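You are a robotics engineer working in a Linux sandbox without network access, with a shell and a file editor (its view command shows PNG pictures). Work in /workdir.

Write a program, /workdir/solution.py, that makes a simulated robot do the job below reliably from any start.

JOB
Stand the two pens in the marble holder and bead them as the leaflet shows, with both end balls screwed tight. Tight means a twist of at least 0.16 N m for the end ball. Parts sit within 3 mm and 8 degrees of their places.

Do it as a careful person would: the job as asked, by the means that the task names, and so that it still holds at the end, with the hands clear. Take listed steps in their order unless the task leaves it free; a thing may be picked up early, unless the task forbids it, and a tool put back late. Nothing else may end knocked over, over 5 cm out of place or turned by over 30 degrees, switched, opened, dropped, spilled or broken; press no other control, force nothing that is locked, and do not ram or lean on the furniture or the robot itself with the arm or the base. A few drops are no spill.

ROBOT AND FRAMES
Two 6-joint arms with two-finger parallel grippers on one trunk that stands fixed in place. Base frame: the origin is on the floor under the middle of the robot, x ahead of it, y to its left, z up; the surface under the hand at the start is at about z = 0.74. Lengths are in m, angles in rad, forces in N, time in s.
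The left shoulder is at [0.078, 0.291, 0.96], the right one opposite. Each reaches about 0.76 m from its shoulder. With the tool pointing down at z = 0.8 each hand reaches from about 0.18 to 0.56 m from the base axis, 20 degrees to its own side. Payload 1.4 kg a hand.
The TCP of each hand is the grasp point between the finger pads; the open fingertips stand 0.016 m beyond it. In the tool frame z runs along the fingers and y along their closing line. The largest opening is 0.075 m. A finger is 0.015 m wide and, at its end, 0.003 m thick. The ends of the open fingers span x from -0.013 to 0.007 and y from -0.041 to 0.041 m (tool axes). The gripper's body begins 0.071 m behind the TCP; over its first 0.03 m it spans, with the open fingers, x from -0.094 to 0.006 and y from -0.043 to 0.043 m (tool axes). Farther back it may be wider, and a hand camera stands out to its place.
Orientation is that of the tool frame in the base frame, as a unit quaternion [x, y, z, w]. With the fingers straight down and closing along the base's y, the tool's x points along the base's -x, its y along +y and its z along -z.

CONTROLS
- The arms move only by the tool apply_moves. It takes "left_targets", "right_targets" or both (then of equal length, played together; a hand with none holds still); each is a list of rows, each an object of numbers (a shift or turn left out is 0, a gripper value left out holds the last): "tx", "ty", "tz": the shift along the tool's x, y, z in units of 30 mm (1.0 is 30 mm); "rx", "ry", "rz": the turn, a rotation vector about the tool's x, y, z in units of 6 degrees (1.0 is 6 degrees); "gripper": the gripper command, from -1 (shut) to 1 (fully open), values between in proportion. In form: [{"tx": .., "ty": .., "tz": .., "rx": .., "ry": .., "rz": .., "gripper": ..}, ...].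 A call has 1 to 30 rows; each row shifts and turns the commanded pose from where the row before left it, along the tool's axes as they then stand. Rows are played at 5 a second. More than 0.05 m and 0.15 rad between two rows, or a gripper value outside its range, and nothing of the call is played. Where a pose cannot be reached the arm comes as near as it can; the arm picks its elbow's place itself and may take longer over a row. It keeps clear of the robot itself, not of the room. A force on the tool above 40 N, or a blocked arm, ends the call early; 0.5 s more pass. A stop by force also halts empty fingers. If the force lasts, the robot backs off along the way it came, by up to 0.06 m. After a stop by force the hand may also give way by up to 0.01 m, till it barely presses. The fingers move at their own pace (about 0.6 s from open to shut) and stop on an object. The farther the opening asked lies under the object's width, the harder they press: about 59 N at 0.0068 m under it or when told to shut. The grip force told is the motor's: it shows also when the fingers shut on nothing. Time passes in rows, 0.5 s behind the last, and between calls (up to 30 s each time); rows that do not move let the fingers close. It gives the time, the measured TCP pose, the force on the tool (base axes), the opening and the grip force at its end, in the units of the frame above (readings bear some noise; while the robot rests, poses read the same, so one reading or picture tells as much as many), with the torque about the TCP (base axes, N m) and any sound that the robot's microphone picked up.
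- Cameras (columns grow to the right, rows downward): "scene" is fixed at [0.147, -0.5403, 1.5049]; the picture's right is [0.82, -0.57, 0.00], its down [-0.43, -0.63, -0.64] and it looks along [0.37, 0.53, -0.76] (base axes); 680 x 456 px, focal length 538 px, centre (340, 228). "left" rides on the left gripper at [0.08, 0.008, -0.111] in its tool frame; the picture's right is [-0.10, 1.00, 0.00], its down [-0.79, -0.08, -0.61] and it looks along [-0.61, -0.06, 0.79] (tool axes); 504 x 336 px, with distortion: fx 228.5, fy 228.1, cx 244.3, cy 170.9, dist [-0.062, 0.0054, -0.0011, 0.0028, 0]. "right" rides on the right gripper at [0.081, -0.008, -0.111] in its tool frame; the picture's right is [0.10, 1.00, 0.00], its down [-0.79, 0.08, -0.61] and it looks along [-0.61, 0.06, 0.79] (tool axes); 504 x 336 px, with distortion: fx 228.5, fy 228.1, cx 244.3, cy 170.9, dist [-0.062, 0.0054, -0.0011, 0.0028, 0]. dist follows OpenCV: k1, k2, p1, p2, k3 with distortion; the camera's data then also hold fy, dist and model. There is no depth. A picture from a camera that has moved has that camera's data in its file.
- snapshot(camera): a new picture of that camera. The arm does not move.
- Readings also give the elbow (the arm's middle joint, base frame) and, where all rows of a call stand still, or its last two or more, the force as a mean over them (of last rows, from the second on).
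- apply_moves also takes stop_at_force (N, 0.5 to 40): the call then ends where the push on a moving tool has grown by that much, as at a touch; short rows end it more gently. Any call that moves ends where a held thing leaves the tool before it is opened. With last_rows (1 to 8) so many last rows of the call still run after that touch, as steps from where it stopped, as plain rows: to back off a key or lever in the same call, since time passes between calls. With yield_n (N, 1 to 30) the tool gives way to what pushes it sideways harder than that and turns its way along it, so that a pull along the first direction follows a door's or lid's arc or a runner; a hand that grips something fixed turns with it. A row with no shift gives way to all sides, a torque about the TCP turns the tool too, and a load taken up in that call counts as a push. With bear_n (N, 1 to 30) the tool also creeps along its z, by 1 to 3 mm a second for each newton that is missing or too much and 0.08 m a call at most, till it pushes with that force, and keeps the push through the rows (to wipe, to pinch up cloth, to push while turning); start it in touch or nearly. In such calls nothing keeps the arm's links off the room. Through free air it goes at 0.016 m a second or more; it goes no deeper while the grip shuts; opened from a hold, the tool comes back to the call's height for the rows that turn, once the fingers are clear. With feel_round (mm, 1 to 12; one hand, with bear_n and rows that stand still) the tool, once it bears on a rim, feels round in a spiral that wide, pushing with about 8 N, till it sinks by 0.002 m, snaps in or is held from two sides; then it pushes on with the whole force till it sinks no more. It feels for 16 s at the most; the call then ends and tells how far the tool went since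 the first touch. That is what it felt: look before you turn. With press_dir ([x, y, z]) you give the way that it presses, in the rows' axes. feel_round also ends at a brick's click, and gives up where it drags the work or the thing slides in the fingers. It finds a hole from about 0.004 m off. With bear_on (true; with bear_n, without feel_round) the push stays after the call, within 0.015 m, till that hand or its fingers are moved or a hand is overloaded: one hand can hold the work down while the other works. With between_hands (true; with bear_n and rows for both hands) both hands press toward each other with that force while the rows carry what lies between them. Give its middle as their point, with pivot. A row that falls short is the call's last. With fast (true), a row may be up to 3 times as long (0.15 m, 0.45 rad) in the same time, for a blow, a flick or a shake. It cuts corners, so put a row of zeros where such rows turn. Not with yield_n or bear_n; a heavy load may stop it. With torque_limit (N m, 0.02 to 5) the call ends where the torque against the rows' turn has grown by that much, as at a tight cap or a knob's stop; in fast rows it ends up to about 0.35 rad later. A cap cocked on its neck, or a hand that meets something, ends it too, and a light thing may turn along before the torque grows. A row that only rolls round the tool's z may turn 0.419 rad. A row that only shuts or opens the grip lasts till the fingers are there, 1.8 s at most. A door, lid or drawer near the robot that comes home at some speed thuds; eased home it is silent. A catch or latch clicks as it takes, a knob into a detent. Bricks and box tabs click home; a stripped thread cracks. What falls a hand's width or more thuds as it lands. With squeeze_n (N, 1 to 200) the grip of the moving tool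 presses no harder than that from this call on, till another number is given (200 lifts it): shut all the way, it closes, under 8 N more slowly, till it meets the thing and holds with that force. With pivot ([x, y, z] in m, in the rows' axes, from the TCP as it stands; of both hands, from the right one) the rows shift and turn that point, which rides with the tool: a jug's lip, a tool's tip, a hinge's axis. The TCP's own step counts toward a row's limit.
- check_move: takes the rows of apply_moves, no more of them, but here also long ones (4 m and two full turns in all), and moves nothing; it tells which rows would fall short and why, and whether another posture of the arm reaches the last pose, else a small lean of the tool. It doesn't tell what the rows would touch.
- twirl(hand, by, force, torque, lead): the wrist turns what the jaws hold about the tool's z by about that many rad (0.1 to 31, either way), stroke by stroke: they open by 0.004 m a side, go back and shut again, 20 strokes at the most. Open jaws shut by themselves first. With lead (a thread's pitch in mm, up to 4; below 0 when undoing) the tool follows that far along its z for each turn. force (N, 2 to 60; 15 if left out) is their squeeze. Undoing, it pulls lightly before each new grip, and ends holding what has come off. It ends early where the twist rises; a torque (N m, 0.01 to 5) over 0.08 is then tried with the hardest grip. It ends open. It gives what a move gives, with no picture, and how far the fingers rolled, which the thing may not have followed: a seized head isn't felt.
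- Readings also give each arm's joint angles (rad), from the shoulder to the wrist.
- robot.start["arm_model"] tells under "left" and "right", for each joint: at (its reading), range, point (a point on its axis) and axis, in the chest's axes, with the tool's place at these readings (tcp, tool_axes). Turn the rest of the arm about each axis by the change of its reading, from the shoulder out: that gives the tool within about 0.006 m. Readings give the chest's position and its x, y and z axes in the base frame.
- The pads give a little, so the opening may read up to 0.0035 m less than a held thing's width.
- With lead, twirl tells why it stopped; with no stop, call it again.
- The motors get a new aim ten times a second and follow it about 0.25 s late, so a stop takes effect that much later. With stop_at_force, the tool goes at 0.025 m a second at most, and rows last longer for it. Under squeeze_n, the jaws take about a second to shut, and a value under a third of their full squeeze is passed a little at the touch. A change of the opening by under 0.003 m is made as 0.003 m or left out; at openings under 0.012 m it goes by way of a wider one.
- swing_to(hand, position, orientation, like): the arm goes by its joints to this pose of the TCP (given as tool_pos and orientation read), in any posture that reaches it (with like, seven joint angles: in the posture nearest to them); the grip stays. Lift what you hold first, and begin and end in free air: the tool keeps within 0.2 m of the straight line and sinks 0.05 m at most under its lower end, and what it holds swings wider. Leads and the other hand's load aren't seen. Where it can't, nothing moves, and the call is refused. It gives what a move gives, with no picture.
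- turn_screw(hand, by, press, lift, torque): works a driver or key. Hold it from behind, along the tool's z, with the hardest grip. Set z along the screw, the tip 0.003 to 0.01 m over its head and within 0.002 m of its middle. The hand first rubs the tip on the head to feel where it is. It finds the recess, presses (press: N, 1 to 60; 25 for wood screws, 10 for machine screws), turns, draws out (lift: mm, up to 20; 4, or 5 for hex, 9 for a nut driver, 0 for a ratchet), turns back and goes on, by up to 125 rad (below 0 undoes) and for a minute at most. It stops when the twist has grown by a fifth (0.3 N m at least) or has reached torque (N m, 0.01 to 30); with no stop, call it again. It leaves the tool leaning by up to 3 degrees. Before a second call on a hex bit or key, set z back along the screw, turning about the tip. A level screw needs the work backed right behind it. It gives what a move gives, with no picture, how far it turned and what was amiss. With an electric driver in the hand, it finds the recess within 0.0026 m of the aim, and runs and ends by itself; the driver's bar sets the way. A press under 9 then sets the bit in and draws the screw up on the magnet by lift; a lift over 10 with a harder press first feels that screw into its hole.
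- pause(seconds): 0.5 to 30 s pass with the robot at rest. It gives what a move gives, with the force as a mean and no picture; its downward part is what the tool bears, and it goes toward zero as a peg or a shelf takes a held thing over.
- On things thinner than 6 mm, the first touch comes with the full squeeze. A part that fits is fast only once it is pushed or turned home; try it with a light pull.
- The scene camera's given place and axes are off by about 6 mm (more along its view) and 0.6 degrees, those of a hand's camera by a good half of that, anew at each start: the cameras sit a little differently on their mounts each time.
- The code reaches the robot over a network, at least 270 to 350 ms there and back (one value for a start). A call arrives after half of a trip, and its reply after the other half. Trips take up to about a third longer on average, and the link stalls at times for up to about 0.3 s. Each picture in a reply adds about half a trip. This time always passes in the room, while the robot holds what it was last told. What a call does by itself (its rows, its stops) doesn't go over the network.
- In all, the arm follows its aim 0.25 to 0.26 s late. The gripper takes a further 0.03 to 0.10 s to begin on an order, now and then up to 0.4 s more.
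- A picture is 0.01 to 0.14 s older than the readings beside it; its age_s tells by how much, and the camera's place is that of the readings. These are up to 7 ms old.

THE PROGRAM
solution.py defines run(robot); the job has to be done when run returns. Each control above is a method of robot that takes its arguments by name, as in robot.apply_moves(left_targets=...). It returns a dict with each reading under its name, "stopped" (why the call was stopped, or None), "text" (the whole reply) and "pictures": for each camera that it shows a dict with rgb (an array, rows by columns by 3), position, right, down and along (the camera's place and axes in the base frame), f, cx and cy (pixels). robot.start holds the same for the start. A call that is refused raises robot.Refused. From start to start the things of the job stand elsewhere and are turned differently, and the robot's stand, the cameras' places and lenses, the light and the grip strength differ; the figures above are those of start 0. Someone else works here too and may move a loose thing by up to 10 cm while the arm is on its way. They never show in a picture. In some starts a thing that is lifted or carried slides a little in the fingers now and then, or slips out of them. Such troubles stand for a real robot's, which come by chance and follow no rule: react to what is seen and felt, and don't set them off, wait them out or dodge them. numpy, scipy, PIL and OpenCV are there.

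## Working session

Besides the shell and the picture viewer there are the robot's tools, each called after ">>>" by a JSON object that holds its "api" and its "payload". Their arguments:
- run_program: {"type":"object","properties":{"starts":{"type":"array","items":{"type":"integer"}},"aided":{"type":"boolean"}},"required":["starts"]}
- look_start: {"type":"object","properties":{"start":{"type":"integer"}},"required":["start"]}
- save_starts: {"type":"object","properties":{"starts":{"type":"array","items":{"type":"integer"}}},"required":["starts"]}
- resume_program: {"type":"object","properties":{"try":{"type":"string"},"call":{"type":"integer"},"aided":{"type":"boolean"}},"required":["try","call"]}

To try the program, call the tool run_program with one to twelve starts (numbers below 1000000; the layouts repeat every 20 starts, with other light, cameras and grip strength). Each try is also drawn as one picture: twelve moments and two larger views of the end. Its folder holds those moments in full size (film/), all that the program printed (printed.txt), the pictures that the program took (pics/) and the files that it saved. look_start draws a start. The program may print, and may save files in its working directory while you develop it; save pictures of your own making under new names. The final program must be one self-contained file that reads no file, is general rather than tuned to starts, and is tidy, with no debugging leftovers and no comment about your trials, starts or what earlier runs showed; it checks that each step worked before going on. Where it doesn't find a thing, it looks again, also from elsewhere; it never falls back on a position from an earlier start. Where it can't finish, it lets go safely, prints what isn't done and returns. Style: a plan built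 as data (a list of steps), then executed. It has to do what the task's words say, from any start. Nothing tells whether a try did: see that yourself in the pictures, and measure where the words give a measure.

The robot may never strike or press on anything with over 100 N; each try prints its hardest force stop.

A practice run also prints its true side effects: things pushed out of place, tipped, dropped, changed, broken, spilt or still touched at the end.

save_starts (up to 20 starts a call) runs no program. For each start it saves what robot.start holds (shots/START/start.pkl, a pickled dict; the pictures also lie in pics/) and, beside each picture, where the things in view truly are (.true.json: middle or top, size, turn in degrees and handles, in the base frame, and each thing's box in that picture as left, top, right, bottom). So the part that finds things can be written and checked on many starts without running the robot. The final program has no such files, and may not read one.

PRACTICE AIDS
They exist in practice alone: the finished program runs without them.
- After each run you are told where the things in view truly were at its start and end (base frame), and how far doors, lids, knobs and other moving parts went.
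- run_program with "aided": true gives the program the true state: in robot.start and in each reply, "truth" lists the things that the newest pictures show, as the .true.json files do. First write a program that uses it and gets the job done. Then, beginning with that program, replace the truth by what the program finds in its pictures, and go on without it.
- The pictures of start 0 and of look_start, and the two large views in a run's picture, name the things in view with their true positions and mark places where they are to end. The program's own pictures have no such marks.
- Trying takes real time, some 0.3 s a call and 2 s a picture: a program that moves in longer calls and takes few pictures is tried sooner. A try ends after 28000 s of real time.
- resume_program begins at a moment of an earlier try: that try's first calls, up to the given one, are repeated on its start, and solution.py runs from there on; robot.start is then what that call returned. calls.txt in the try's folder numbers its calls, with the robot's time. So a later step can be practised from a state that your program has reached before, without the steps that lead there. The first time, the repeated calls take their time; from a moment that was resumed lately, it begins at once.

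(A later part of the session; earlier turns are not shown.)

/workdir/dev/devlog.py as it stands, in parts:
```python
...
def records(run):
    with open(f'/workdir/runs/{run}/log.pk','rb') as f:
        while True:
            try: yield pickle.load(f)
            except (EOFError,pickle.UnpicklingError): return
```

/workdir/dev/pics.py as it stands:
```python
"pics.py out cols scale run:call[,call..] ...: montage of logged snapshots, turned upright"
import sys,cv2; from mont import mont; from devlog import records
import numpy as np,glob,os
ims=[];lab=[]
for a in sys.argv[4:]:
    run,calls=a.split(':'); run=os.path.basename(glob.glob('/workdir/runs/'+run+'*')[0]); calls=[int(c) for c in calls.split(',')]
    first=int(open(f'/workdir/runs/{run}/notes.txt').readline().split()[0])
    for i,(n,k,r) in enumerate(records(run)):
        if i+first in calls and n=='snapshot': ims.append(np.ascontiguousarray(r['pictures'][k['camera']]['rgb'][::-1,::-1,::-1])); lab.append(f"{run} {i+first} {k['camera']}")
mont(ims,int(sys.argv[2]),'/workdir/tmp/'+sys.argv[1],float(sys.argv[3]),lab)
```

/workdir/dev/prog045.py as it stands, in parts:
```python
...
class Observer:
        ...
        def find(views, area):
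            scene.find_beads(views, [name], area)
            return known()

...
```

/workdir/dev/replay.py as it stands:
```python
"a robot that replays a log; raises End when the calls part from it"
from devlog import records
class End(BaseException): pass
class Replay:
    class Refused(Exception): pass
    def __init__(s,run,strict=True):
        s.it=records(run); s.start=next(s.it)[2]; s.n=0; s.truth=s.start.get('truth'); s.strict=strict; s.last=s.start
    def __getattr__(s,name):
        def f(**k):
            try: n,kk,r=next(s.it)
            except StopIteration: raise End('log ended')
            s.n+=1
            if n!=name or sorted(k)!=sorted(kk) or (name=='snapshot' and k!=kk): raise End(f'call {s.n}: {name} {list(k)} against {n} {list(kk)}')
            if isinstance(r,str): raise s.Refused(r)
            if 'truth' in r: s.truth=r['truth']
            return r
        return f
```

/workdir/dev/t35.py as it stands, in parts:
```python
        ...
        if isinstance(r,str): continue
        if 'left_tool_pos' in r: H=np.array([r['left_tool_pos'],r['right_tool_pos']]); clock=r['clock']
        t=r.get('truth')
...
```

```bash
cd /workdir; cat src/p7_hands.py
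```

```text
# ----------------------------------------------------------------------------------------------
# Handling
# ----------------------------------------------------------------------------------------------

GENTLE, FULL = 25, 200
TEST_SHIFT, TEST_PULL, OVER_BALL = 0.005, 0.02, 0.028
TIGHT = 0.18

# Where to aim, one try after the other, beside the place that the pictures give: ahead and to the side.
NUDGES = [(0, 0), (0, 0), (1, 0), (-1, 0), (0, 1), (0, -1), (0, 0), (1.5, 0), (-1.5, 0)]


class Hands(Observer):
    """The skills: picking up, putting down, standing a pen, threading and screwing."""

    def __init__(self, robot):
        super().__init__(robot)
        self.held = self.grasp = self.origin = None

    def hold(self, thing, grasp):
        """Note what a hand holds now, as balls in its tool frame."""
        self.held, self.grasp = thing, grasp
        if isinstance(thing, Pen):
            along = np.linspace(PEN_TIP + 0.004, ROD_END, 14)[:, None] - PEN_GRIP
            grasp.arm.load = np.c_[grasp.spot + along * thing.axis @ grasp.axes, [0.006] * len(along)]
        else:
            grasp.arm.load = np.r_[grasp.spot, thing.kind.foot][None]

    def held_pose(self):
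        """Where the gripped spot is now, and the axis of the held thing."""
        tcp, axes = self.grasp.arm.pose()
        return tcp + axes @ self.grasp.spot, axes @ self.grasp.axes.T @ self.held.axis

    def release(self):
        self.last_seen = self.held_pose()[0]
        self.motion.grip(self.grasp.arm, self.grasp.opening)
        self.held, self.grasp.arm.load = None, np.zeros((0, 4))

    def still_held(self):
        width = 2 * ROD_RADIUS if isinstance(self.held, Pen) else self.held.kind.width
        return max(width - 0.006, 0.0012) < self.grasp.arm.width < width + 0.002

    def check_grip(self):
        """Raise if the thing is not between the fingers, or has slipped out."""
        if not self.still_held():
            name, arm = self.held.name, self.grasp.arm
            note("width", arm.width * 1e3)
            self.release()
            raise Trouble(f"the {arm.name} hand does not hold the {name}")

    def lift(self, arm, height):
        point = arm.pose()[0]
        self.motion.slide(arm, point + min(0.015, height) * way_up(point), touch=25)
        self.motion.slide(arm, point + height * way_up(point), pace=STEADY)

    def withdraw(self, arm):
        """Free a hand from close quarters: back along its fingers if they lie flat and are empty, else up."""
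        loaded = len(arm.load) > 0
        if not loaded and arm.squeeze > 5:
            self.motion.grip(arm, min(arm.width + 0.014, FULLY_OPEN))
        if arm.clearance(arm.q, arm.width, self.obstacles()) < 0.015:
            point, axes = arm.pose()
            way = -axes[:, 2] if axes[2, 2] > -0.55 and not loaded else way_up(point)
            steps = point + np.arange(0.01, 0.065, 0.01)[:, None] * way
            reachable = np.cumprod(arm.joints_for(steps, axes)[1] > 0.02).sum()
            if reachable:
                self.motion.slide(arm, steps[reachable - 1], touch=20)

    def descend(self, arm, point, axes, touch, pace=SLOW, within=np.inf):
        """Go down to a pose, or till something is touched. Gives how far above it the tool ends.

        The joints' friction holds it back and can feign a touch, so within a height it goes on as long
        as it gains ground.
        """
        short = (arm.pose()[0] - point)[2]
        while True:
            self.motion.slide(arm, point, axes, pace, touch)
            before, short = short, (arm.pose()[0] - point)[2]
            if not 0.002 < short < min(before - 0.001, within):
                return short

    def reach_for(self, grasp, point, sighted):
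        """Bring the open hand round a spot of a lying thing. sighted(view) gives the spot anew, or None."""
        arm, motion, up = grasp.arm, self.motion, way_up(point)
        self.park(motion.other(arm))
        motion.grip(arm, grasp.opening)
        self.go(arm, arm.joints_for(grasp.tool_at(point) + HOVER * up, grasp.axes)[0])
        for height in (HOVER, NEAR):
            motion.slide(arm, grasp.tool_at(point) + height * up, grasp.axes, touch=20)
            found = sighted(self.snap(arm))
            point = point if found is None else found
        motion.settle(arm, grasp.tool_at(point) + NEAR * up, 0.001)
        if self.descend(arm, grasp.tool_at(point), grasp.axes, 12) > 0.003:
            raise Trouble("the fingers met something on the way down")
        motion.settle(arm, grasp.tool_at(point), 0.0008)
        tcp, axes = arm.pose()
        self.origin = axes, point
        return replace(grasp, axes=axes, spot=(point - tcp) @ axes * [1, 0, 1])

    def pick_bead(self, bead, grasp):
        def sighted(view):
            if not self.scene.outline_in_sight(view, bead):
                return None
            if not self.scene.sight(view, bead, 0.005):
                raise Trouble(f"the {bead.name} is no longer where it was")
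            self.calibration.adjust()
            ray = view.axes @ bead.mark.sightings[-1][1]
            return view.eye + ray * dot(ray, bead.middle - view.eye)

        grasp = self.reach_for(grasp, bead.middle, sighted)
        for squeeze in (GENTLE, FULL):
            self.motion.grip(grasp.arm, 0, squeeze)
        self.scene.beads.remove(bead)
        self.hold(bead, grasp)
        self.lift(grasp.arm, HOVER)
        self.check_grip()
        note("picked", bead.name, grasp.arm.name, grasp.spot * 1e3, grasp.arm.width * 1e3)

    def pick_pen(self, pen, grasp):
        views = []

        def sighted(view):
            views.append(view)
            fit = self.scene.fit_pen(pen, views, 0.001)
            note("pen fit", fit)
            if fit < 0.2 and view.shows(pen.middle, self.scene.screens()):
                raise Trouble(f"the {pen.name} pen is no longer where it was")
            return pen.at(PEN_GRIP)

        grasp = self.reach_for(grasp, pen.at(PEN_GRIP), sighted)
        self.motion.grip(grasp.arm, 0, FULL)
        del self.scene.pens[pen.name]
        self.hold(pen, grasp)
        self.lift(grasp.arm, HOVER)
        self.check_grip()
        note("picked", pen.name, grasp.arm.name, grasp.spot * 1e3, grasp.arm.width * 1e3)

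    def put_down(self, axes, place):
        """Set the held thing down, with the gripped spot at about this place."""
        arm, thing = self.grasp.arm, self.held
        point = place - axes @ self.grasp.spot
        self.park(self.motion.other(arm))
        self.go(arm, arm.joints_for(point + HOVER * way_up(place), axes)[0], STEADY)
        self.check_grip()
        self.motion.slide(arm, point + 0.008 * way_up(place), axes)
        self.descend(arm, point - 0.002 * UP, axes, 7, CREEP)
        middle, axis = self.held_pose()
        self.release()
        self.lift(arm, HOVER)
        if isinstance(thing, Pen):
            self.scene.pens[thing.name] = Pen(thing.name, middle - PEN_GRIP * axis, axis)
        else:
            self.scene.add_bead(thing.name, middle)

    def shift_holder(self, shift):
        """Grip the holder across its width and draw it over the table to a new pose."""
        scene, arm = self.scene, shift.grasp.arm

        def sighted(view):
            pose = scene.track_holder(view)
            return None if pose is None else np.r_[pose[:2], scene.holder.middle[2]]

        grasp = self.reach_for(shift.grasp, scene.holder.middle, sighted)
        self.motion.grip(arm, 0, FULL)
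        if abs(arm.width - 2 * HOLDER_HALF[1]) > 0.005:
            raise Trouble(f"the {arm.name} hand missed the holder")
        axes = turn((shift.pose - scene.holder_pose())[2] * UP) @ grasp.axes
        scene.set_holder(shift.pose)
        point = scene.holder.middle - axes @ grasp.spot + 0.002 * UP
        self.motion.slide(arm, point, axes, CREEP)
        self.motion.settle(arm, point, 0.004)
        self.motion.grip(arm, FULLY_OPEN)
        self.lift(arm, HOVER)

    def line_up(self, axes, point, cameras, offset, tolerance):
        """Where the tool has to be to have the held thing over its target, starting from a guess.

        offset(view) tells how far across the view the target lies from the thing, or gives None.
        """
        arm = self.grasp.arm
        for _ in range(3):
            self.motion.slide(arm, point, axes)
            self.motion.settle(arm, point, 0.0012)
            tcp, views = arm.pose()[0], [self.snap(camera) for camera in cameras]
            seen = [(sideways(view, self.held_pose()[0]), offset(view)) for view in views]
            seen = [(side, shift + dot(side, tcp - point)) for side, shift in seen if shift is not None]
            if not seen:
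                raise Trouble("the target is not where it was")
            sides, shifts = map(np.array, zip(*seen))
            point = point + np.linalg.solve(sides.T @ sides + 0.02 * np.eye(3), sides.T @ shifts)
            note("line up", (point - tcp) * 1e3)
            if norm((point - tcp)[:2]) < tolerance:
                break
        return point

    def tries(self, axes, point, cameras, offset, step):
        """Line the held thing up anew for each try, and give where to aim and how hard to touch."""
        ways = np.array([np.cross(axes[:, 1], UP), axes[:, 1] * [1, 1, 0]])
        for number, nudge in enumerate(NUDGES):
            point = self.line_up(axes, point, cameras, offset, step)
            yield point + step * (nudge @ ways), 7 + 0.4 * number

    def take_positions(self, target, axes, posts):
        """Bring the held thing high over its target and post the other hand. Gives the cameras to use."""
        arm, other = self.grasp.arm, self.motion.other(self.grasp.arm)
        self.park(other)
        self.go(arm, arm.joints_for(target - axes @ self.grasp.spot, axes)[0], STEADY)
        self.check_grip()
        for post in posts:
            path = self.route(other, post)
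            if path is not None:
                with suppress(FallsShort):
                    self.motion.follow(other, path, FAST)
                self.open_wide(other)
                return [arm, other]
        note("NO POST")
        return [arm]

    def bring_pen_over(self, side):
        """Hold the pen upright over a hole, whichever way it has turned in the fingers."""
        arm, hole = self.grasp.arm, self.scene.hole(side)
        for _ in range(3):
            attitudes = upright_attitudes(self.grasp.axes, self.held.axis)
            load, arm.load = arm.load, arm.load[:0]
            costs = self.planner.insertion_costs(arm, side, attitudes, self.grasp.spot)
            arm.load = load
            axes, posts = self.planner.watched(self.grasp, attitudes, costs, hole + (PEN_HANG + GAP) * UP,
                                              hole + 0.03 * UP, pen_rating)
            watch = self.take_positions(hole + (PEN_HANG + 0.03) * UP, axes, posts)
            axis, fit = fit_held_pen(self.snap(watch[-1]), self.held.name, *self.held_pose(), arm.pose()[1][:, 1])
            note("held pen", axis, fit)
            if fit < 0.2:
                raise Trouble(f"the {self.held.name} pen cannot be made out in the hand")
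            self.hold(replace(self.held, axis=axis), replace(self.grasp, axes=arm.pose()[1]))
            if axis[2] > np.cos(0.05):
                return axes, watch
        raise Trouble(f"the {self.held.name} pen keeps turning in the fingers")

    def insert_pen(self, side):
        """Stand the held pen in a hole. Gives an arm whose camera has it in sight."""
        axes, watch = self.bring_pen_over(side)
        scene, pen, grasp, arm, length = self.scene, self.held, self.grasp, self.grasp.arm, PEN_HANG

        def offset(view):
            spot, axis = self.held_pose()
            shift, fit = fit_lean(view, Pen(pen.name, spot - PEN_GRIP * axis, axis), PEN_TIP, [], 0.012, 0.08)
            pose = scene.track_holder(view)
            note("pen", view.arm.name, shift * 1e3, fit)
            if pose is None or fit < 0.2:
                return None
            hole = np.r_[pose[:2], 0] + side * HOLE_OFFSET * level(pose[2])
            return dot(hole - spot + length * axis, sideways(view, spot)) - shift

        guess = scene.hole(side) + GAP * UP + length * pen.axis - axes @ grasp.spot
        for point, touch in self.tries(axes, guess, watch[1:], offset, 0.003):
            self.motion.settle(arm, point, 0.001)
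            short = self.descend(arm, point - (GAP + HOLE_DEPTH) * pen.axis, axes, touch + 3, within=HOLE_DEPTH - 0.004)
            note("inserted", short * 1e3, arm.force)
            if short < 0.015 or not self.still_held():
                break
            self.lift(arm, point[2] - arm.pose()[0][2])
        else:
            raise Trouble(f"the {pen.name} pen does not go into its hole")
        self.release()
        scene.pens[pen.name] = Pen(pen.name, pen.middle, pen.axis, side)
        scene.set_holder(scene.holder_pose())
        self.motion.slide(arm, arm.pose()[0] - 0.035 * axes[:, 2])
        return watch[-1]

    def rod_lean(self, view, pen, along=ROD_END):
        """How far across a view a point of a pen's rod lies from where it should, and the fit."""
        screens = self.scene.screens(pen) + [Box(self.held_pose()[0], (0, 0, 0), radius=0.8 * self.held.kind.foot)]
        shift, fit = fit_lean(view, pen, along, screens, 0.009)
        note("rod", view.arm.name, shift * 1e3, fit, pen_tints(view, pen, screens))
        return shift, 0 if (pen_tints(view, pen, screens) < 0.4).all() else fit

    def rod_offset(self, view, pen, along=ROD_END):
        """How far across a view a point of a pen's rod lies from the held bead, or None."""
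        arm, pose = self.grasp.arm, self.held_pose()
        if view.arm is arm:
            middle = fit_bead(view, self.held.name, *pose, 0.004, arm)
        else:
            shift, fit = fit_hand(view, arm, self.held.kind, *pose)
            view.eye = view.eye - shift
            middle = fit_gripped_bead(view, arm, self.held.kind, *pose) if fit > 0.3 else None
            note("hand", shift * 1e3, fit, None if middle is None else (middle - pose[0]) * 1e3)
        shift, fit = self.rod_lean(view, pen, along)
        if middle is None or fit < 0.2:
            return None
        return dot(pen.at(along) - middle, sideways(view, middle)) + shift

    def bring_bead_over(self, pen):
        """Hold the bead over a pen's rod. If that is not plainly where it was, look for the holder first."""
        grasp, name = self.grasp, self.held.name
        attitudes = upright_attitudes(grasp.axes, self.held.axis)
        for looked in (False, True):
            costs = self.planner.threading_costs(grasp.arm, pen, name, attitudes, grasp.spot)
            above = pen.at(ROD_END) + (KINDS[name].foot + GAP) * UP
            axes, posts = self.planner.watched(grasp, attitudes, costs, above, above - 0.025 * UP, bead_rating)
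            watch = self.take_positions(above + 0.02 * UP, axes, posts)
            leans = (self.rod_lean(self.snap(camera), pen) for camera in watch)
            if looked or all(abs(shift) < 0.0055 and fit > 0.3 for shift, fit in leans):
                return axes, above, watch
            note("DOUBT")
            self.check_holder()

    def slip_on(self, pen):
        """Lower the held bead or end ball onto a pen's rod. Gives an arm whose camera has it in sight."""
        name, grasp, arm = self.held.name, self.grasp, self.grasp.arm
        axes, above, watch = self.bring_bead_over(pen)
        has_caught = self.ball_has_caught if name == "end ball" else self.bead_has_caught
        for point, touch in self.tries(axes, above - axes @ grasp.spot, watch,
                                       lambda view: self.rod_offset(view, pen), 0.0015):
            self.motion.settle(arm, point - 0.005 * UP)
            note("before", (arm.pose()[0] - point) * 1e3, np.cross(axes[:, 1], UP))
            depth = pen.lowering(name) + 0.003 * (name == "end ball")
            for push in (touch, touch + 5):
                short = self.descend(arm, point - (GAP + depth) * UP, axes, push, within=depth - 0.004)
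                note("lowered" if push == touch else "again", short * 1e3, arm.force, (arm.pose()[0] - point) * 1e3)
                if short < depth - 0.004:
                    break
            if not self.still_held() or has_caught(pen, watch):
                break
        else:
            raise Trouble(f"the {name} does not go onto the rod")
        self.release()
        pen.beads.append(name)
        self.lift(arm, max(above[2] + 0.02 - arm.pose()[0][2], 0.03))
        return watch[-1]

    def bead_has_caught(self, pen, cameras):
        """Whether the rod runs through the lowered bead, and leans along when that is moved a little aside."""
        arm, spot = self.grasp.arm, self.held_pose()[0]
        tcp, axes = arm.pose()
        along = spot[2] - STANDING
        if along - self.held.kind.foot > ROD_END - 0.007:
            return False

        def misses(camera, limit):
            offset = self.rod_offset(self.snap(camera), pen, along)
            note("through", camera.name, np.float64(offset) * 1e3)
            return [] if offset is None else [abs(offset) > limit]

        verdicts = [miss for camera, limit in zip(cameras, (0.003, 0.005)) for miss in misses(camera, limit)]
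        if not any(verdicts):
            aside = np.copysign(TEST_SHIFT, dot(pen.middle - spot, axes[:, 1])) * axes[:, 1]
            self.motion.settle(arm, tcp + aside, 0.001)
            verdicts += misses(arm, 0.002)
            self.motion.settle(arm, tcp, 0.001)
        return bool(verdicts) and not any(verdicts)

    def ball_has_caught(self, pen, cameras):
        """Pull lightly at the held end ball. If it has caught on the thread, the pen comes up with it."""
        arm = self.grasp.arm
        low, axes = arm.pose()
        self.motion.slide(arm, low + TEST_PULL * UP)
        raised = replace(pen, middle=pen.middle + (arm.pose()[0] - low)[2] * UP)
        screens = self.scene.screens(pen) + [Box(self.held_pose()[0], (0, 0, 0), radius=0.008)]
        lead = 0
        for view in map(self.snap, cameras):
            lead += np.nansum(pen_tints(view, raised, screens) - pen_tints(view, pen, screens))
            note("pull", view.arm.name, pen_tints(view, raised, screens), pen_tints(view, pen, screens))
        if lead > 0:
            self.descend(arm, low, axes, 7)
        return lead > 0

    def sight_ball(self, ball, arm):
        """Tie the calibration to an end ball on its pen, as this arm's camera sees it now."""
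        view = self.snap(arm)
        found = fit_bead(view, ball.name, ball.middle, UP, 0.006)
        if found is not None:
            ball.mark.sightings.append((view, view.ray_to(found), 0.2))
            self.calibration.adjust()
        return found is not None

    def hover(self, plan, middle, heading):
        axes = attitude(heading, plan.pitch)
        with suppress(FallsShort):
            self.go(plan.turner, plan.turner.joints_for(middle - axes @ BALL_SPOT + OVER_BALL * UP, axes)[0])

    def survey_ball(self, pen, plan, place):
        """Look at a pen's end ball from along the stroke, ending above the stroke's beginning."""
        ball, seen = Bead("end ball", self.scene.new_mark(place)), 0
        for heading in plan.headings[[-1, len(plan.headings) // 2, 0]]:
            self.hover(plan, ball.middle, heading)
            seen += self.sight_ball(ball, plan.turner)
        if seen < 2:
            raise Trouble(f"the {pen.name} pen's end ball is not where it was")
        note("ball at", ball.middle * 1e3, (ball.middle - place) * 1e3)
        return ball

    def hold_barrel(self, pen, plan, ball):
        grasp, arm, motion = plan.hold, plan.hold.arm, self.motion
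        along = barrel_grip(np.arccos(-grasp.axes[2, 2]))
        leaning = replace(pen, axis=unit(ball.middle - self.scene.hole(pen.hole)))
        leaning.middle = ball.middle - pen.seats()[-1] * leaning.axis
        point = grasp.tool_at(leaning.at(along))
        motion.grip(arm, grasp.opening)
        self.go(arm, arm.joints_for(point - 0.045 * grasp.axes[:, 2], grasp.axes)[0])
        motion.slide(arm, point - 0.02 * grasp.axes[:, 2], grasp.axes)
        view = self.snap(arm)
        shift, fit = fit_lean(view, leaning, along, [self.scene.holder], 0.006)
        note("barrel", shift * 1e3, fit)
        if fit < 0.2:
            raise Trouble(f"the {pen.name} pen is not where it was")
        point = point + shift * sideways(view, pen.middle)
        motion.slide(arm, point, grasp.axes, touch=12)
        motion.settle(arm, point)
        motion.grip(arm, 0, FULL)
        note("holding", arm.width * 1e3, arm.force)
        if abs(arm.width - 2 * BARREL_RADIUS) > 0.0025:
            raise Trouble(f"the {arm.name} hand missed the {pen.name} pen's barrel")

    @staticmethod
    def arc(plan, middle, heading):
        """Joints, and their slack, that swing the turning hand round the ball's axis to a heading."""
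        arm, centre = plan.turner, plan.headings.mean()
        now = centre + heading_of(arm.pose()[1][:, 1] @ turn((centre + np.pi / 2) * UP))
        axes = attitude(np.linspace(now, heading, int(abs(heading - now) / 0.08) + 2), plan.pitch)
        return arm.joints_for(middle - axes @ BALL_SPOT, axes)

    def stroke(self, plan, middle, end, pace, twist=None):
        """Swing the turning hand to one end of the stroke. Tells if a twist stopped it."""
        path = self.arc(plan, middle, plan.headings[end])[0]
        return self.motion.follow(plan.turner, path[1:], pace, start=path[0], torque_limit=twist)

    def trim_stroke(self, plan, middle):
        """Shorten the stroke till the arm can make it beside the other one, with a little to spare."""
        arm, axes = plan.turner, attitude(plan.headings, plan.pitch)
        room = arm.self_clearance(arm.joints_for(middle - axes @ BALL_SPOT, axes)[0], BALL_OPENING, plan.hold.arm)
        while np.ptp(plan.headings) > SHORTEST_STROKE + 0.1 and min(room[0], room[-1]) < 0.004:
            end = 0 if room[0] < room[-1] else -1
            plan.headings, room = np.delete(plan.headings, end), np.delete(room, end)
        note("room", room * 1e3)
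        self.hover(plan, middle, plan.headings.mean())
        for end, spare in ((0, 0.06), (-1, -0.06)):
            while not all(slack.min() > 0.01 and self.motion.can_follow(arm, path) for path, slack in (
                    self.arc(plan, middle + rise * UP, plan.headings[end] + spare) for rise in (-0.004, OVER_BALL))):
                plan.headings = np.delete(plan.headings, end)
                note("trimmed", end, len(plan.headings))
                if len(plan.headings) < 5:
                    raise Trouble(f"the {arm.name} hand has no room to turn")

    def screw_down(self, pen, plan):
        """Hold a pen's barrel and turn its end ball, stroke by stroke, till it is tight."""
        arm, motion = plan.turner, self.motion
        self.park(plan.hold.arm)
        ball = self.survey_ball(pen, plan, pen.at(pen.seats()[-1]))
        self.park(arm)
        self.hold_barrel(pen, plan, ball)
        motion.grip(arm, BALL_OPENING)
        self.trim_stroke(plan, ball.middle)
        top = self.survey_ball(pen, plan, ball.middle).middle
        axes = attitude(plan.headings[0], plan.pitch)
        if self.descend(arm, top - axes @ BALL_SPOT, axes, 12) > 0.005:
            raise Trouble("the fingers met something on the way down")
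        stops, seat, enough = 0, pen.seats()[-1], max(pen.turns, THREAD_TURNS) + 2
        while stops < 3:
            middle = top - (seat - pen.seats()[-1]) * UP
            motion.slide(arm, middle - axes @ BALL_SPOT, axes)
            motion.settle(arm, middle - arm.pose()[1] @ BALL_SPOT, 0.0008)
            motion.grip(arm, 0, FULL)
            if abs(arm.width - KINDS["end ball"].width + 0.001) > 0.003:
                raise Trouble(f"the {arm.name} hand missed the {pen.name} pen's end ball")
            begun = arm.pose()[1]
            stopped = self.stroke(plan, middle, -1, STEADY, TIGHT)
            turned = norm(turn_vector(arm.pose()[1] @ begun.T))
            stops = stops + 1 if stopped and turned < 0.5 else 0
            pen.turns += turned / (2 * np.pi)
            note("stroke", pen.turns, int(stopped), arm.width * 1e3, arm.squeeze, arm.force, arm.torque[2], plan.hold.arm.width * 1e3)
            motion.grip(arm, BALL_OPENING)
            if pen.turns > enough:
                raise Trouble(f"the {pen.name} pen's end ball does not get tight")
            self.stroke(plan, middle, 0, FAST)
        if pen.turns < THREAD_TURNS - 1:
            raise Trouble(f"the {pen.name} pen's end ball sticks before it is home")
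        self.lift(arm, 0.03)
        self.withdraw(plan.hold.arm)
        with suppress(Trouble):
            self.park_both()
```

```bash
cd /workdir; cat src/p8_job.py; cat dev/go.sh; cat dev/ck.py
```

```text
# ----------------------------------------------------------------------------------------------
# The job
# ----------------------------------------------------------------------------------------------

ATTEMPTS = 8
LEFT, RIGHT = 1, -1


class Job(Hands):
    """The steps of the plan. Each can be begun anew after trouble, and goes on from where it had got to."""

    def __init__(self, robot):
        super().__init__(robot)
        self.holder_shifted = False

    def find_hidden(self):
        """Search, behind the holder first, for the beads that the survey did not show."""
        for name, kind in KINDS.items():
            while name not in SPARES and sum(bead.name == name for bead in self.scene.beads) < kind.wanted:
                self.last_seen = self.scene.holder.middle + [0.06, 0, 0]
                self.search_bead(name)

    def bring_holder_in_reach(self):
        """Leave the holder where it is, unless the job cannot be done with it there."""
        now = self.planner.hardship(self.scene.holder_pose())
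        note("hardship", now)
        if self.holder_shifted or now < HOPELESS:
            return
        self.put_back()
        shift = self.planner.holder_shift()
        note("shift", shift and (shift.pose - self.scene.holder_pose(), shift.cost))
        if shift and shift.cost < now - HOPELESS / 2:
            self.shift_holder(shift)
            self.holder_shifted = True
            self.check_holder()

    def clear_the_way(self):
        """Move the parts that the hands could no longer get at once the pens stand."""
        needed = self.scene.needed_beads()
        bearable = [max(self.planner.picking_cost(bead) + 0.3, 0.7) for bead in needed]
        with self.scene.holder_at(self.scene.holder_pose(), finished=True):
            barred = [bead for bead, cost in zip(needed, bearable) if self.planner.picking_cost(bead) > cost]
            threading = [self.planner.threading_pitches(self.scene.pens["gold"], bead.name) for bead in barred]
        for barred_bead, costs in zip(barred, threading):
            bead = self.locate_bead(barred_bead.name, barred_bead.middle)
            transfer = self.planner.transfer(bead, costs)
            note("barred", bead.name, bool(transfer))
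            if transfer:
                self.move_bead(bead, *transfer)

    def hole_on(self, side):
        """The hole that is on the robot's left or right, or the one that is still free."""
        taken = [pen.hole for pen in self.scene.pens.values() if pen.hole]
        return -taken[0] if taken else side * (1 if self.scene.holder.axes[1, 0] > 0 else -1)

    def stand(self, name, side):
        camera = self.arms[0]
        if name not in self.scene.pens or not self.scene.pens[name].hole:
            if not self.held:
                pen = self.locate_pen(name)
                grasp = self.planner.pen_grasp(pen, self.hole_on(side))
                if not grasp:
                    raise NoRoom(f"the {name} pen is out of reach")
                self.pick_pen(pen, grasp)
            camera = self.insert_pen(self.hole_on(side))
        if not self.confirm(self.scene.pens[name], camera):
            del self.scene.pens[name]
            raise Trouble(f"the {name} pen does not stand in the holder")

    def move_bead(self, bead, pick, put, place):
        self.pick_bead(bead, pick)
        self.put_down(put.axes, place)

    def fetch(self, name, pen):
        """Pick up a bead so that it can be threaded, setting it down elsewhere first if need be."""
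        threading = self.planner.threading_pitches(pen, name)
        for _ in range(4):
            bead = self.locate_bead(name, self.scene.holder.middle)
            grasp = self.planner.bead_grasp(bead, bead.middle, threading) if bead.axis[2] > 0.99 else None
            if grasp:
                return self.pick_bead(bead, grasp)
            transfer = self.planner.transfer(bead, threading)
            if not transfer:
                raise NoRoom(f"the {name} is out of reach")
            self.move_bead(bead, *transfer)
        raise Trouble(f"the {name} will not stand upright")

    def thread(self, pen_name, name, place):
        """Put a bead or end ball on a pen, on top of as many others as its place says."""
        pen, camera = self.scene.pens[pen_name], self.arms[0]
        if len(pen.beads) == place:
            if not self.held:
                self.fetch(name, pen)
            camera = self.slip_on(pen)
        if not self.confirm(pen, camera):
            pen.beads.pop()
            raise Trouble(f"the {name} is not on the {pen_name} pen")

    def tighten(self, pen_name):
        pen = self.scene.pens[pen_name]
        self.check_holder()
        plan = self.planner.screwing(pen)
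        if not plan:
            raise NoRoom(f"the hands cannot both get at the {pen_name} pen")
        self.screw_down(pen, plan)

    def inspect(self):
        self.check_holder()
        for pen in self.scene.pens.values():
            if not self.confirm(pen, self.arms[0]):
                raise Trouble(f"the {pen.name} pen does not look as it should")

    def free_hands(self):
        """Draw both hands out of close quarters, the upper one first, and see if they still hold a part."""
        self.motion.call("pause", seconds=0.5)
        if self.held and not self.still_held():
            self.release()
        for arm in sorted(self.arms, key=lambda arm: -arm.pose()[0][2]):
            self.withdraw(arm)

    def put_back(self):
        if self.held:
            self.put_down(*self.origin)

    def recover(self):
        """Get ready for another attempt. A part stays in the hand only if the holder was the trouble."""
        for arm in self.arms:
            self.planner.shunned[arm].append(arm.q)
        self.free_hands()
        self.park_both()
        if self.scene.table:
            if not self.check_holder():
                self.put_back()
            self.bring_holder_in_reach()

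    def attempt(self, step):
        """Carry out a step, with further attempts after trouble. Tells whether it is done.

        Pictures that show too little for a fit count as trouble, too.
        """
        self.planner.begin_anew()
        for number in range(ATTEMPTS):
            self.tidy_up()
            note("STEP", step.action.__name__, *step.arguments)
            try:
                if number:
                    self.recover()
                step.action(self, *step.arguments)
                return True
            except (Trouble, ValueError, IndexError) as trouble:
                note(None if isinstance(trouble, Trouble) else "ERROR", __import__("traceback").format_exc())
                print(f"Trouble: {trouble}.")
                self.planner.leeway += 0.0015 * isinstance(trouble, NoRoom)
        return False

    def stand_clear(self):
        """Put back whatever is held and take both hands away, as far as that can safely be done."""
        for action in (self.free_hands, self.put_back, self.park_both):
            try:
                action()
            except Trouble as trouble:
                print(f"Trouble: {trouble}.")


class Step(NamedTuple):
    """A line of the plan. If a vital one cannot be done, the job ends there."""
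    text: str
    action: Callable
    arguments: tuple = ()
    vital: bool = True


BEADS = {"gold": ("pink round", "white disc", "green melon", "white disc", "pink round"),
         "purple": ("teal round", "yellow hexagon", "brown barrel", "orange hexagon")}
PLAN = [
    Step("find the parts", Job.survey),
    Step("find the holder", Job.check_holder),
    Step("find the parts that lie hidden", Job.find_hidden, vital=False),
    Step("have the holder within reach", Job.bring_holder_in_reach),
    Step("move parts that the pens would bar", Job.clear_the_way, vital=False),
    Step("stand the gold pen in the holder", Job.stand, ("gold", LEFT)),
    Step("stand the purple pen in the holder", Job.stand, ("purple", RIGHT)),
    *(Step(f"thread bead {place + 1} of the {pen} pen ({bead})", Job.thread, (pen, bead, place))
      for pen, beads in BEADS.items() for place, bead in enumerate(beads)),
    Step("set an end ball on the gold pen", Job.thread, ("gold", "end ball", len(BEADS["gold"]))),
    Step("screw the gold pen's end ball tight", Job.tighten, ("gold",), vital=False),
    Step("set an end ball on the purple pen", Job.thread, ("purple", "end ball", len(BEADS["purple"]))),
    Step("screw the purple pen's end ball tight", Job.tighten, ("purple",)),
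    Step("see that both pens look as in the leaflet", Job.inspect),
]


def run(robot):
    job, undone = Job(robot), list(PLAN)
    try:
        for step in PLAN:
            if job.attempt(step):
                undone.remove(step)
            elif step.vital:
                break
            else:
                job.stand_clear()
    finally:
        job.stand_clear()
        if undone:
            print("Not done: " + "; ".join(step.text for step in undone) + ".")
        else:
            print("Both pens stand beaded in the holder, with their end balls tight.")
#!/bin/bash
# builds the program; go.sh [arguments for shim.run]
cd /workdir/dev; python3 -c "import build; build.module()" || exit 1
cat > /workdir/solution.py <<F
import sys; sys.path[:0]=['/workdir/dev']
import shim
def run(robot): shim.run(robot,$1)
F
from sv import *
import prog
from shim import fmt
prog.note=lambda *w:w[0] is None or print('  ',*map(fmt,w))
def checkpoint(run,step):
    run=os.path.basename(glob.glob('/workdir/runs/'+run+'*')[0])
    return pickle.load(open(f'/workdir/runs/{run}/step{step:02d}.pk','rb'))
from replay import Replay,End
def replaying(run,step):
    "the job at a checkpoint, with a robot that replays the log from there"
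    run=os.path.basename(glob.glob('/workdir/runs/'+run+'*')[0]); job,n=checkpoint(run,step)
    first=int(open(f'/workdir/runs/{run}/notes.txt').readline().split()[0]); r=Replay(run)
    for _ in range(n-first): next(r.it)
    r.n=n; job.motion.robot=r
    return job,r
def do(job,step):
    _,action,a,_=PLAN[step]
    try: action(job,*a)
    except End as e: print('END',e)
    except Trouble as e: print('TROUBLE',e)
```

```bash
cd /workdir; ls runs | tail -14; grep -n "" runs/051_start202/notes.txt | sed -n '/CHECKPOINT 12/,$p' | head -60 | cut -c1-200; tail -15 runs/051_start202/printed.txt | cut -c1-200
```

```text
049_start173
049_start176
050_start200
050_start203
051_start201
051_start202
051_start205
051_start206
051_start208
051_start210
051_start216
051_start217
051_start218
051_start219
203:331 580 CHECKPOINT 12 cpu 44
204:331 580 STEP thread purple teal round 0
205:338 599 examined teal round [0.196 0.233 0.748] [0 0 1] 0.158 2
206:338 599 PRINT Trouble: the teal round is out of reach.
207:338 599 STEP thread purple teal round 0
208:342 610 track [-0.8 -1.1 -6.3] 0.463
209:342 610 hardship 2.02
210:347 622 examined teal round [0.194 0.233 0.748] [0 0 1] 0.168 2
211:357 644 stopped None
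212:357 644 PRINT Trouble: the right arm falls short.
213:357 644 STEP thread purple teal round 0
214:363 660 track [0.6 0.5 3.3] 0.463
215:363 660 hardship 2.05
216:368 672 examined teal round [0.195 0.233 0.748] [0 0 1] 0.191 2
217:377 693 stopped None
218:377 693 PRINT Trouble: the right arm falls short.
219:377 693 STEP thread purple teal round 0
220:383 709 track [0.13 -0.288 -0.9] 0.459
221:383 709 hardship 2.06
222:388 722 examined teal round [0.195 0.233 0.748] [0 0 1] 0.193 2
223:397 743 stopped None
224:397 743 PRINT Trouble: the right arm falls short.
225:397 743 STEP thread purple teal round 0
226:403 758 track [-0.1 -0.1 -1.3] 0.453
227:403 758 hardship 2.06
228:408 771 examined teal round [0.195 0.232 0.748] [0 0 1] 0.192 2
229:417 792 stopped None
230:417 792 PRINT Trouble: the right arm falls short.
231:417 792 STEP thread purple teal round 0
232:423 808 track [-0.3 -0.3 -2.7] 0.455
233:423 808 hardship 2.05
234:428 820 examined teal round [0.195 0.233 0.748] [0 0 1] 0.191 2
235:438 842 stopped None
236:438 842 PRINT Trouble: the right arm falls short.
237:438 842 STEP thread purple teal round 0
238:444 858 track [-0.1 0.1 1.4] 0.463
239:444 858 hardship 2.04
240:449 870 examined teal round [0.195 0.233 0.748] [0 0 1] 0.199 2
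241:457 890 stopped None
242:457 890 PRINT Trouble: the right arm falls short.
243:457 890 STEP thread purple teal round 0
244:463 906 track [0.3 -0.3 1.2] 0.463
245:463 906 hardship 2.04
246:468 918 examined teal round [0.195 0.233 0.748] [0 0 1] 0.194 2
247:477 939 stopped None
248:477 939 PRINT Trouble: the right arm falls short.
249:480 951 PRINT Not done: thread bead 1 of the purple pen (teal round); thread bead 2 of the purple pen (yellow hexagon); thre
250:480 951 END cpu 65
Trouble: the teal round is out of reach.
Trouble: the right arm falls short.
Trouble: the right arm falls short.
Trouble: the right arm falls short.
Trouble: the right arm falls short.
Trouble: the right arm falls short.
Trouble: the right arm falls short.
Trouble: the right arm falls short.
Not done: thread bead 1 of the purple pen (teal round); thread bead 2 of the purple pen (y
```

```bash
cd /workdir/dev; cat > t100.py <<'E'
from ck import *
rs=list(records('051_start202'))
print(type(rs[0]), len(rs))
for r in rs[355:359]:
    print([type(x) for x in r])
E
python3 t100.py; cat t67.py; cat sv.py | head -50
```

```text
<class 'tuple'> 481
[<class 'str'>, <class 'dict'>, <class 'dict'>]
[<class 'str'>, <class 'dict'>, <class 'dict'>]
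[<class 'str'>, <class 'dict'>, <class 'dict'>]
[<class 'str'>, <class 'dict'>, <class 'dict'>]
from ck import *
run,a,b=sys.argv[1],int(sys.argv[2]),int(sys.argv[3])
first=int(open(f'/workdir/runs/{run}/notes.txt').readline().split()[0])
for i,(n,k,r) in enumerate(records(run)):
    if a<=i+first<=b and not isinstance(r,str) and n=='apply_moves':
        side=[s for s in('left','right') if s+'_targets' in k][0]; rows=k[side+'_targets']
        print(i+first,side,len(rows),'cmd',np.round([sum(x.get(c,0) for x in rows)*30 for c in('tx','ty','tz')],1),(np.array(r[side+'_tool_pos'])*1e3).round(1),r[side+'_wrist_force'],k.get('stop_at_force'),(r['stopped'] or '')[:30],np.round(r[side+'_joint angles'],2))
import sys; sys.path[:0]=['/workdir/dev']
import build; build.module()
from prog import *
from devlog import records
from mont import mont
import glob,os,pickle,time
np.set_printoptions(precision=2,suppress=True,linewidth=170)
RUNS=sorted((os.path.basename(d) for d in glob.glob('/workdir/runs/029*')+glob.glob('/workdir/runs/030*')))
NAMES=['holder','gold','pink','white','melon','white','pink','purple','teal','yellow','barrel','orange','ball','ball']
def load(run):
    V=[]; T={}
    for n,k,r in records(run):
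        if n=='start': A={c:Arm(c,r) for c in('left','right')}
        if n=='apply_moves':
            for a in A.values(): a.read(r)
        if n=='snapshot': a=A[k['camera']]; p=r['pictures'][a.name]; a.note_mount(p); V.append(View(a,A['left' if a.name=='right' else 'right'],p)); V[-1].pic=p
        for t in r.get('truth',[]): T[(t['name'],*np.round(t['centre'],2))]=t
    for v in V: v.place()
    return list(A.values()),V,list(T.values())
def boot(run,frompic=False):
    A,V,T=load(run); C=Calibration(A); C.views=V
    if frompic:
        for v in V:
            p=v.pic; L=np.stack([p[k] for k in('right','down','along')],-1); m,Lm=v.arm.mount_read; ax=Rotation.from_matrix(L@Lm.T).as_matrix(); v.q=v.arm.solve(p['position']-ax@m,ax)[0]
    for a in A:
        vs=[v for v in V if v.arm is a]; a.error[LENS_SHIFT]=a.expected_error[LENS_SHIFT]=fit_mount(vs); [v.place() for v in vs]; a.table_tone=table_tone(vs)
    e=C.bootstrap(V)
    return A,V,T,C,e
def beads(T): return [t for t in T if t['name'].endswith(('bead','ball')) and t['centre'][1]>-.42]
def align(P,X):
    "planar rigid map of estimates P onto truth X"
    R=np.eye(2); t=np.zeros(2)
    for th in(.04,.02,.008,.005):
        Q=P[:,:2]@R.T+t; D=norm(Q[:,None]-X[:,:2]); j=D.argmin(0); ok=D.min(0)<th
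        if ok.sum()<3: break
        a=P[j[ok],:2]; b=X[ok,:2]; H=(a-a.mean(0)).T@(b-b.mean(0)); an=np.arctan2(H[0,1]-H[1,0],H[0,0]+H[1,1]); R=turn([0,0,an])[:2,:2]; t=b.mean(0)-R@a.mean(0)
    R3=turn([0,0,np.arctan2(R[1,0],R[0,0])]); return R3,np.r_[t,0]
def label(run,T):
    "kind names for truth things, by the order in the start's truth list"
    import json
    lay=int(run.split('start')[1])%20; best=[]
    for n,k,r in records(run):
        tr=r.get('truth',[])
        if len(tr)>=14 and [t['name'].split()[0] for t in tr[:14]]=='marble beadable round disc melon disc round beadable round hexagon barrel hexagon end end'.split(): best=tr[:14]; break
    for t in T:
        t['kind']=t['name']
        if t['name']=='spare bead': t['kind']='black' if t['size'][2]<.012 else 'red' if t['size'][0]>.019 else 'blue'
        for nm,b in zip(NAMES,best):
            if norm(np.array(t['centre'])-b['centre'])<.004: t['kind']=nm
    return bool(best)
```

```bash
cd /workdir; sed -n 1,75p runs/051_start202/notes.txt | cut -c1-170
```

```text
0 0 CHECKPOINT 0 cpu 0
0 0 STEP survey
44 76 holder [0.433 -0.016 -0.985] 0.266 0.144 0.146 0.221
44 76 gold 0.758 0.628 [0.382 0.462] [0.389 0.667] 0.838 [0.202 0.01 0.758]
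44 76 gold 0.745 0.226 [0.145 0.137] [0.145 0.139] 0.45 [0.396 -0.273 0.745]
44 76 purple 0.758 0.699 [0.396 0.509] [0.399 0.612] 0.937 [0.255 0.002 0.758]
44 76 beads [('pink round', [0.6, 3.2, 20.7]), ('pink round', [0.6, 3.2, 20.7]), ('white disc', [1.4, 1.4, 21.3]), ('white disc', [1.4, 1.4, 21.3]), ('green melon', [0.2,
44 76 holder [0.436 -0.016 -0.987] 0.388 0.193 0.223 0.202 0.388
44 76 beads [('pink round', [0.9, 1.6, 15.4]), ('pink round', [0.9, 1.6, 15.4]), ('white disc', [1.5, 1.5, 9.5]), ('white disc', [1.5, 1.5, 9.5]), ('green melon', [0.4, 2
44 76 survey 0.271 14 [13, 15, 5, 8, 7, 5, 9, 8, 8, 11, 8, 10, 7, 10]
44 76 CHECKPOINT 1 cpu 20
44 76 STEP check_holder
46 100 track [0.4 -0.3 1] 0.454
46 100 CHECKPOINT 2 cpu 20
46 100 STEP find_hidden
46 100 CHECKPOINT 3 cpu 20
46 100 STEP bring_holder_in_reach
46 100 hardship 2.06
46 100 CHECKPOINT 4 cpu 21
46 100 STEP clear_the_way
46 100 CHECKPOINT 5 cpu 28
46 100 STEP stand gold 1
51 119 gold 0.758 0.505 [0.426 0.541] [0.426 0.593] 0.976 [0.202 0.009 0.758]
55 125 pen fit 0.615
57 128 pen fit 0.564
64 138 picked gold left [-0.8 0 5.3] 1.9
64 138 watched 0.44 0.135 1.73 1
68 152 held pen [0.004 -0.003 1] 0.551
70 155 track [-1.7 2.2 1.8] 0.418
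70 155 pen right 0.305 0.646
70 155 line up [-1.9 0.5 1.1]
74 162 inserted 3.45 [-2.3 3.5 6.5]
77 165 confirm right [1] False
77 165 CHECKPOINT 6 cpu 30
77 165 STEP stand purple -1
84 185 purple 0.758 0.374 [0.429 0.564] [0.429 0.787] 0.927 [0.255 0 0.758]
88 192 pen fit 0.506
90 194 pen fit 0.499
95 202 picked purple left [-1.4 -0 4.9] 2.1
95 202 watched 0.421 0 2.72 4
99 216 held pen [0.012 -0.009 1] 0.551
101 218 track [-3.3 5.5 8.6] 0.411
101 218 pen right 1.51 0.639
101 218 line up [-2 -0.6 -1]
104 224 inserted 2.56 [1.6 -2.1 2]
107 227 confirm right [1] False
107 227 CHECKPOINT 7 cpu 32
107 227 STEP thread gold pink round 0
113 241 examined pink round [0.471 0.101 0.749] [0 0 1] 0.109 2
126 266 picked pink round left [-0.2 -0 11.3] 16.6
126 266 watched 0.208 0 -20.2 4
129 276 rod left 1.55 0.439 [1]
130 276 rod right 3.1 0.535 [nan]
134 280 bead pink round left 1 0.665 1 [0 0 0]
134 280 rod left 3.43 0.41 [1]
134 280 hand [-2.7 -0.7 1.7] 1.09 [-0.673 0.247 0.87]
134 280 rod right 0.504 0.527 [1]
134 280 line up [-0.5 3.4 -0.2]
137 283 bead pink round left 1 0.665 1 [-0.03 -0.067 0]
137 283 rod left 3.36 0.431 [1]
137 283 hand [-3.7 -0.5 0.3] 1.08 [-0.673 0.242 0.681]
137 283 rod right -0.571 0.518 [nan]
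137 283 line up [0.82 -0.26 0.356]
141 288 before [0.2 -0.4 -5.1] [0.939 -0.345 0]
142 289 stopped stopped in row 3 (left hand): the force on the tool changed by as much as was asked; the commanded pose now lies on the row's line, as far along as the to
143 291 lowered 1.71 [1 -0.6 1.7] [-0.1 -0.1 -34.3]
144 291 bead pink round left 1 0.643 1 [-0.046 -0.1 0]
144 291 rod left 3 0.48 [1]
144 291 through left -0.197
145 291 hand [-2.4 -0.3 1] 0.995 [-0.973 0.357 0.764]
145 291 rod right 0 0.533 [1]
145 291 through right 0.148
147 294 bead pink round left 1 0.643 1 [0.008 -0.085 0.059]
147 294 rod left -1.29 0.467 [1]
147 294 through left 0.814
```

```bash
cd /workdir/dev; cat > t100.py <<'E'
from ck import *
rs=list(records('051_start202'))
for i in range(350,359):
    n,k,r=rs[i]
    t=r['text']
    j=t.find('reach')
    print(i,n,{a:(len(b) if isinstance(b,list) else b) for a,b in k.items()},np.round(r.get('right_joint angles',0),2),np.round(r.get('right_tool_pos',0),3),np.round(r.get('left_tool_pos',0),3), t[max(0,j-300):j+400] if j>=0 else '')
E
python3 t100.py; ls /workdir/runs/051_start202/ | head -40; ls /workdir/runs/051_start202/film
```

```text
350 apply_moves {'right_targets': 28} [ 1.15  1.07  0.    0.88  0.84  0.78 -1.18] [0.21 0.25 0.84] [0.28 0.4  1.05] 
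351 apply_moves {'right_targets': 1, 'stop_at_force': 20} [ 1.14  1.07  0.    0.91  0.82  0.78 -1.18] [0.21 0.24 0.83] [0.28 0.4  1.05] 
352 snapshot {'camera': 'right'} 0 0 0 
353 apply_moves {'right_targets': 5, 'stop_at_force': 20} [ 1.15  1.1   0.    0.98  0.7   0.78 -1.17] [0.2  0.25 0.8 ] [0.28 0.4  1.05] 
354 snapshot {'camera': 'right'} 0 0 0 
355 apply_moves {'right_targets': 1} [ 1.15  1.11  0.    0.98  0.7   0.78 -1.17] [0.2  0.25 0.8 ] [0.28 0.4  1.05] 
356 apply_moves {'right_targets': 4, 'stop_at_force': 12} [ 1.16  1.12  0.    1.03  0.62  0.78 -1.15] [0.2  0.25 0.78] [0.28 0.4  1.05] 
357 apply_moves {'right_targets': 1, 'stop_at_force': 12} [ 1.16  1.12  0.    1.03  0.62  0.78 -1.15] [0.2  0.25 0.78] [0.28 0.4  1.05] ht_orientation: [0.859, -0.301, -0.377, -0.169]
right_wrist_force: [2.5, 1.0, 6.1]
right_wrist_torque: [-0.1, -0.07, -0.06]
right_gripper_width: 0.0269
right_grasp_force: 0.1
right_joint angles: [1.161, 1.122, 0.0, 1.026, 0.621, 0.784, -1.152]
right_elbow: [0.163, -0.0639, 1.0741]
right hand out of reach, approached as far as the arm can: row 1 (row 1: the arm would meet the robot's body; short by 0.006 m and 0.0 rad)
right joints allow a turn about the tool's z of: [1.222, 0.0]
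chest position: [0.0, -0.0001, 0.9602]
chest axes: [[1.0, 0.0, 0.0], [0.0, 1.0, 0.0001], [0.0, -0.0001, 1.0]]
358 pause {'seconds': 0.5} [ 1.16  1.12  0.    1.03  0.62  0.78 -1.15] [0.2  0.25 0.78] [0.28 0.4  1.05] 
calls.txt
case0055.pk
case0057.pk
case0068.pk
case0070.pk
case0077.pk
case0088.pk
case0090.pk
case0099.pk
case0101.pk
case0107.pk
case0118.pk
case0120.pk
case0129.pk
case0130.pk
case0133.pk
case0134.pk
case0136.pk
case0137.pk
case0144.pk
case0145.pk
case0147.pk
case0152.pk
case0164.pk
case0166.pk
case0175.pk
case0176.pk
case0178.pk
case0179.pk
case0181.pk
case0182.pk
case0185.pk
case0186.pk
case0188.pk
case0193.pk
case0202.pk
case0204.pk
case0213.pk
case0214.pk
case0217.pk
00_0s.png
01_37s.png
02_62s.png
03_125s.png
04_162s.png
05_237s.png
06_295s.png
07_414s.png
08_513s.png
09_708s.png
10_833s.png
11_951s.png
```

```bash
cd /workdir/dev; python3 pics.py a.png 2 1.2 051_start202:352,354; ls ../runs/051_start202/*.png; ls /workdir/tmp/*.png | head
```

```text
../runs/051_start202/film.png
/workdir/tmp/a.png
/workdir/tmp/b.png
/workdir/tmp/c.png
/workdir/tmp/flat40.png
/workdir/tmp/flat41.png
/workdir/tmp/flat42.png
/workdir/tmp/flat43.png
/workdir/tmp/flat44.png
/workdir/tmp/flat45.png
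/workdir/tmp/flat46.png
```

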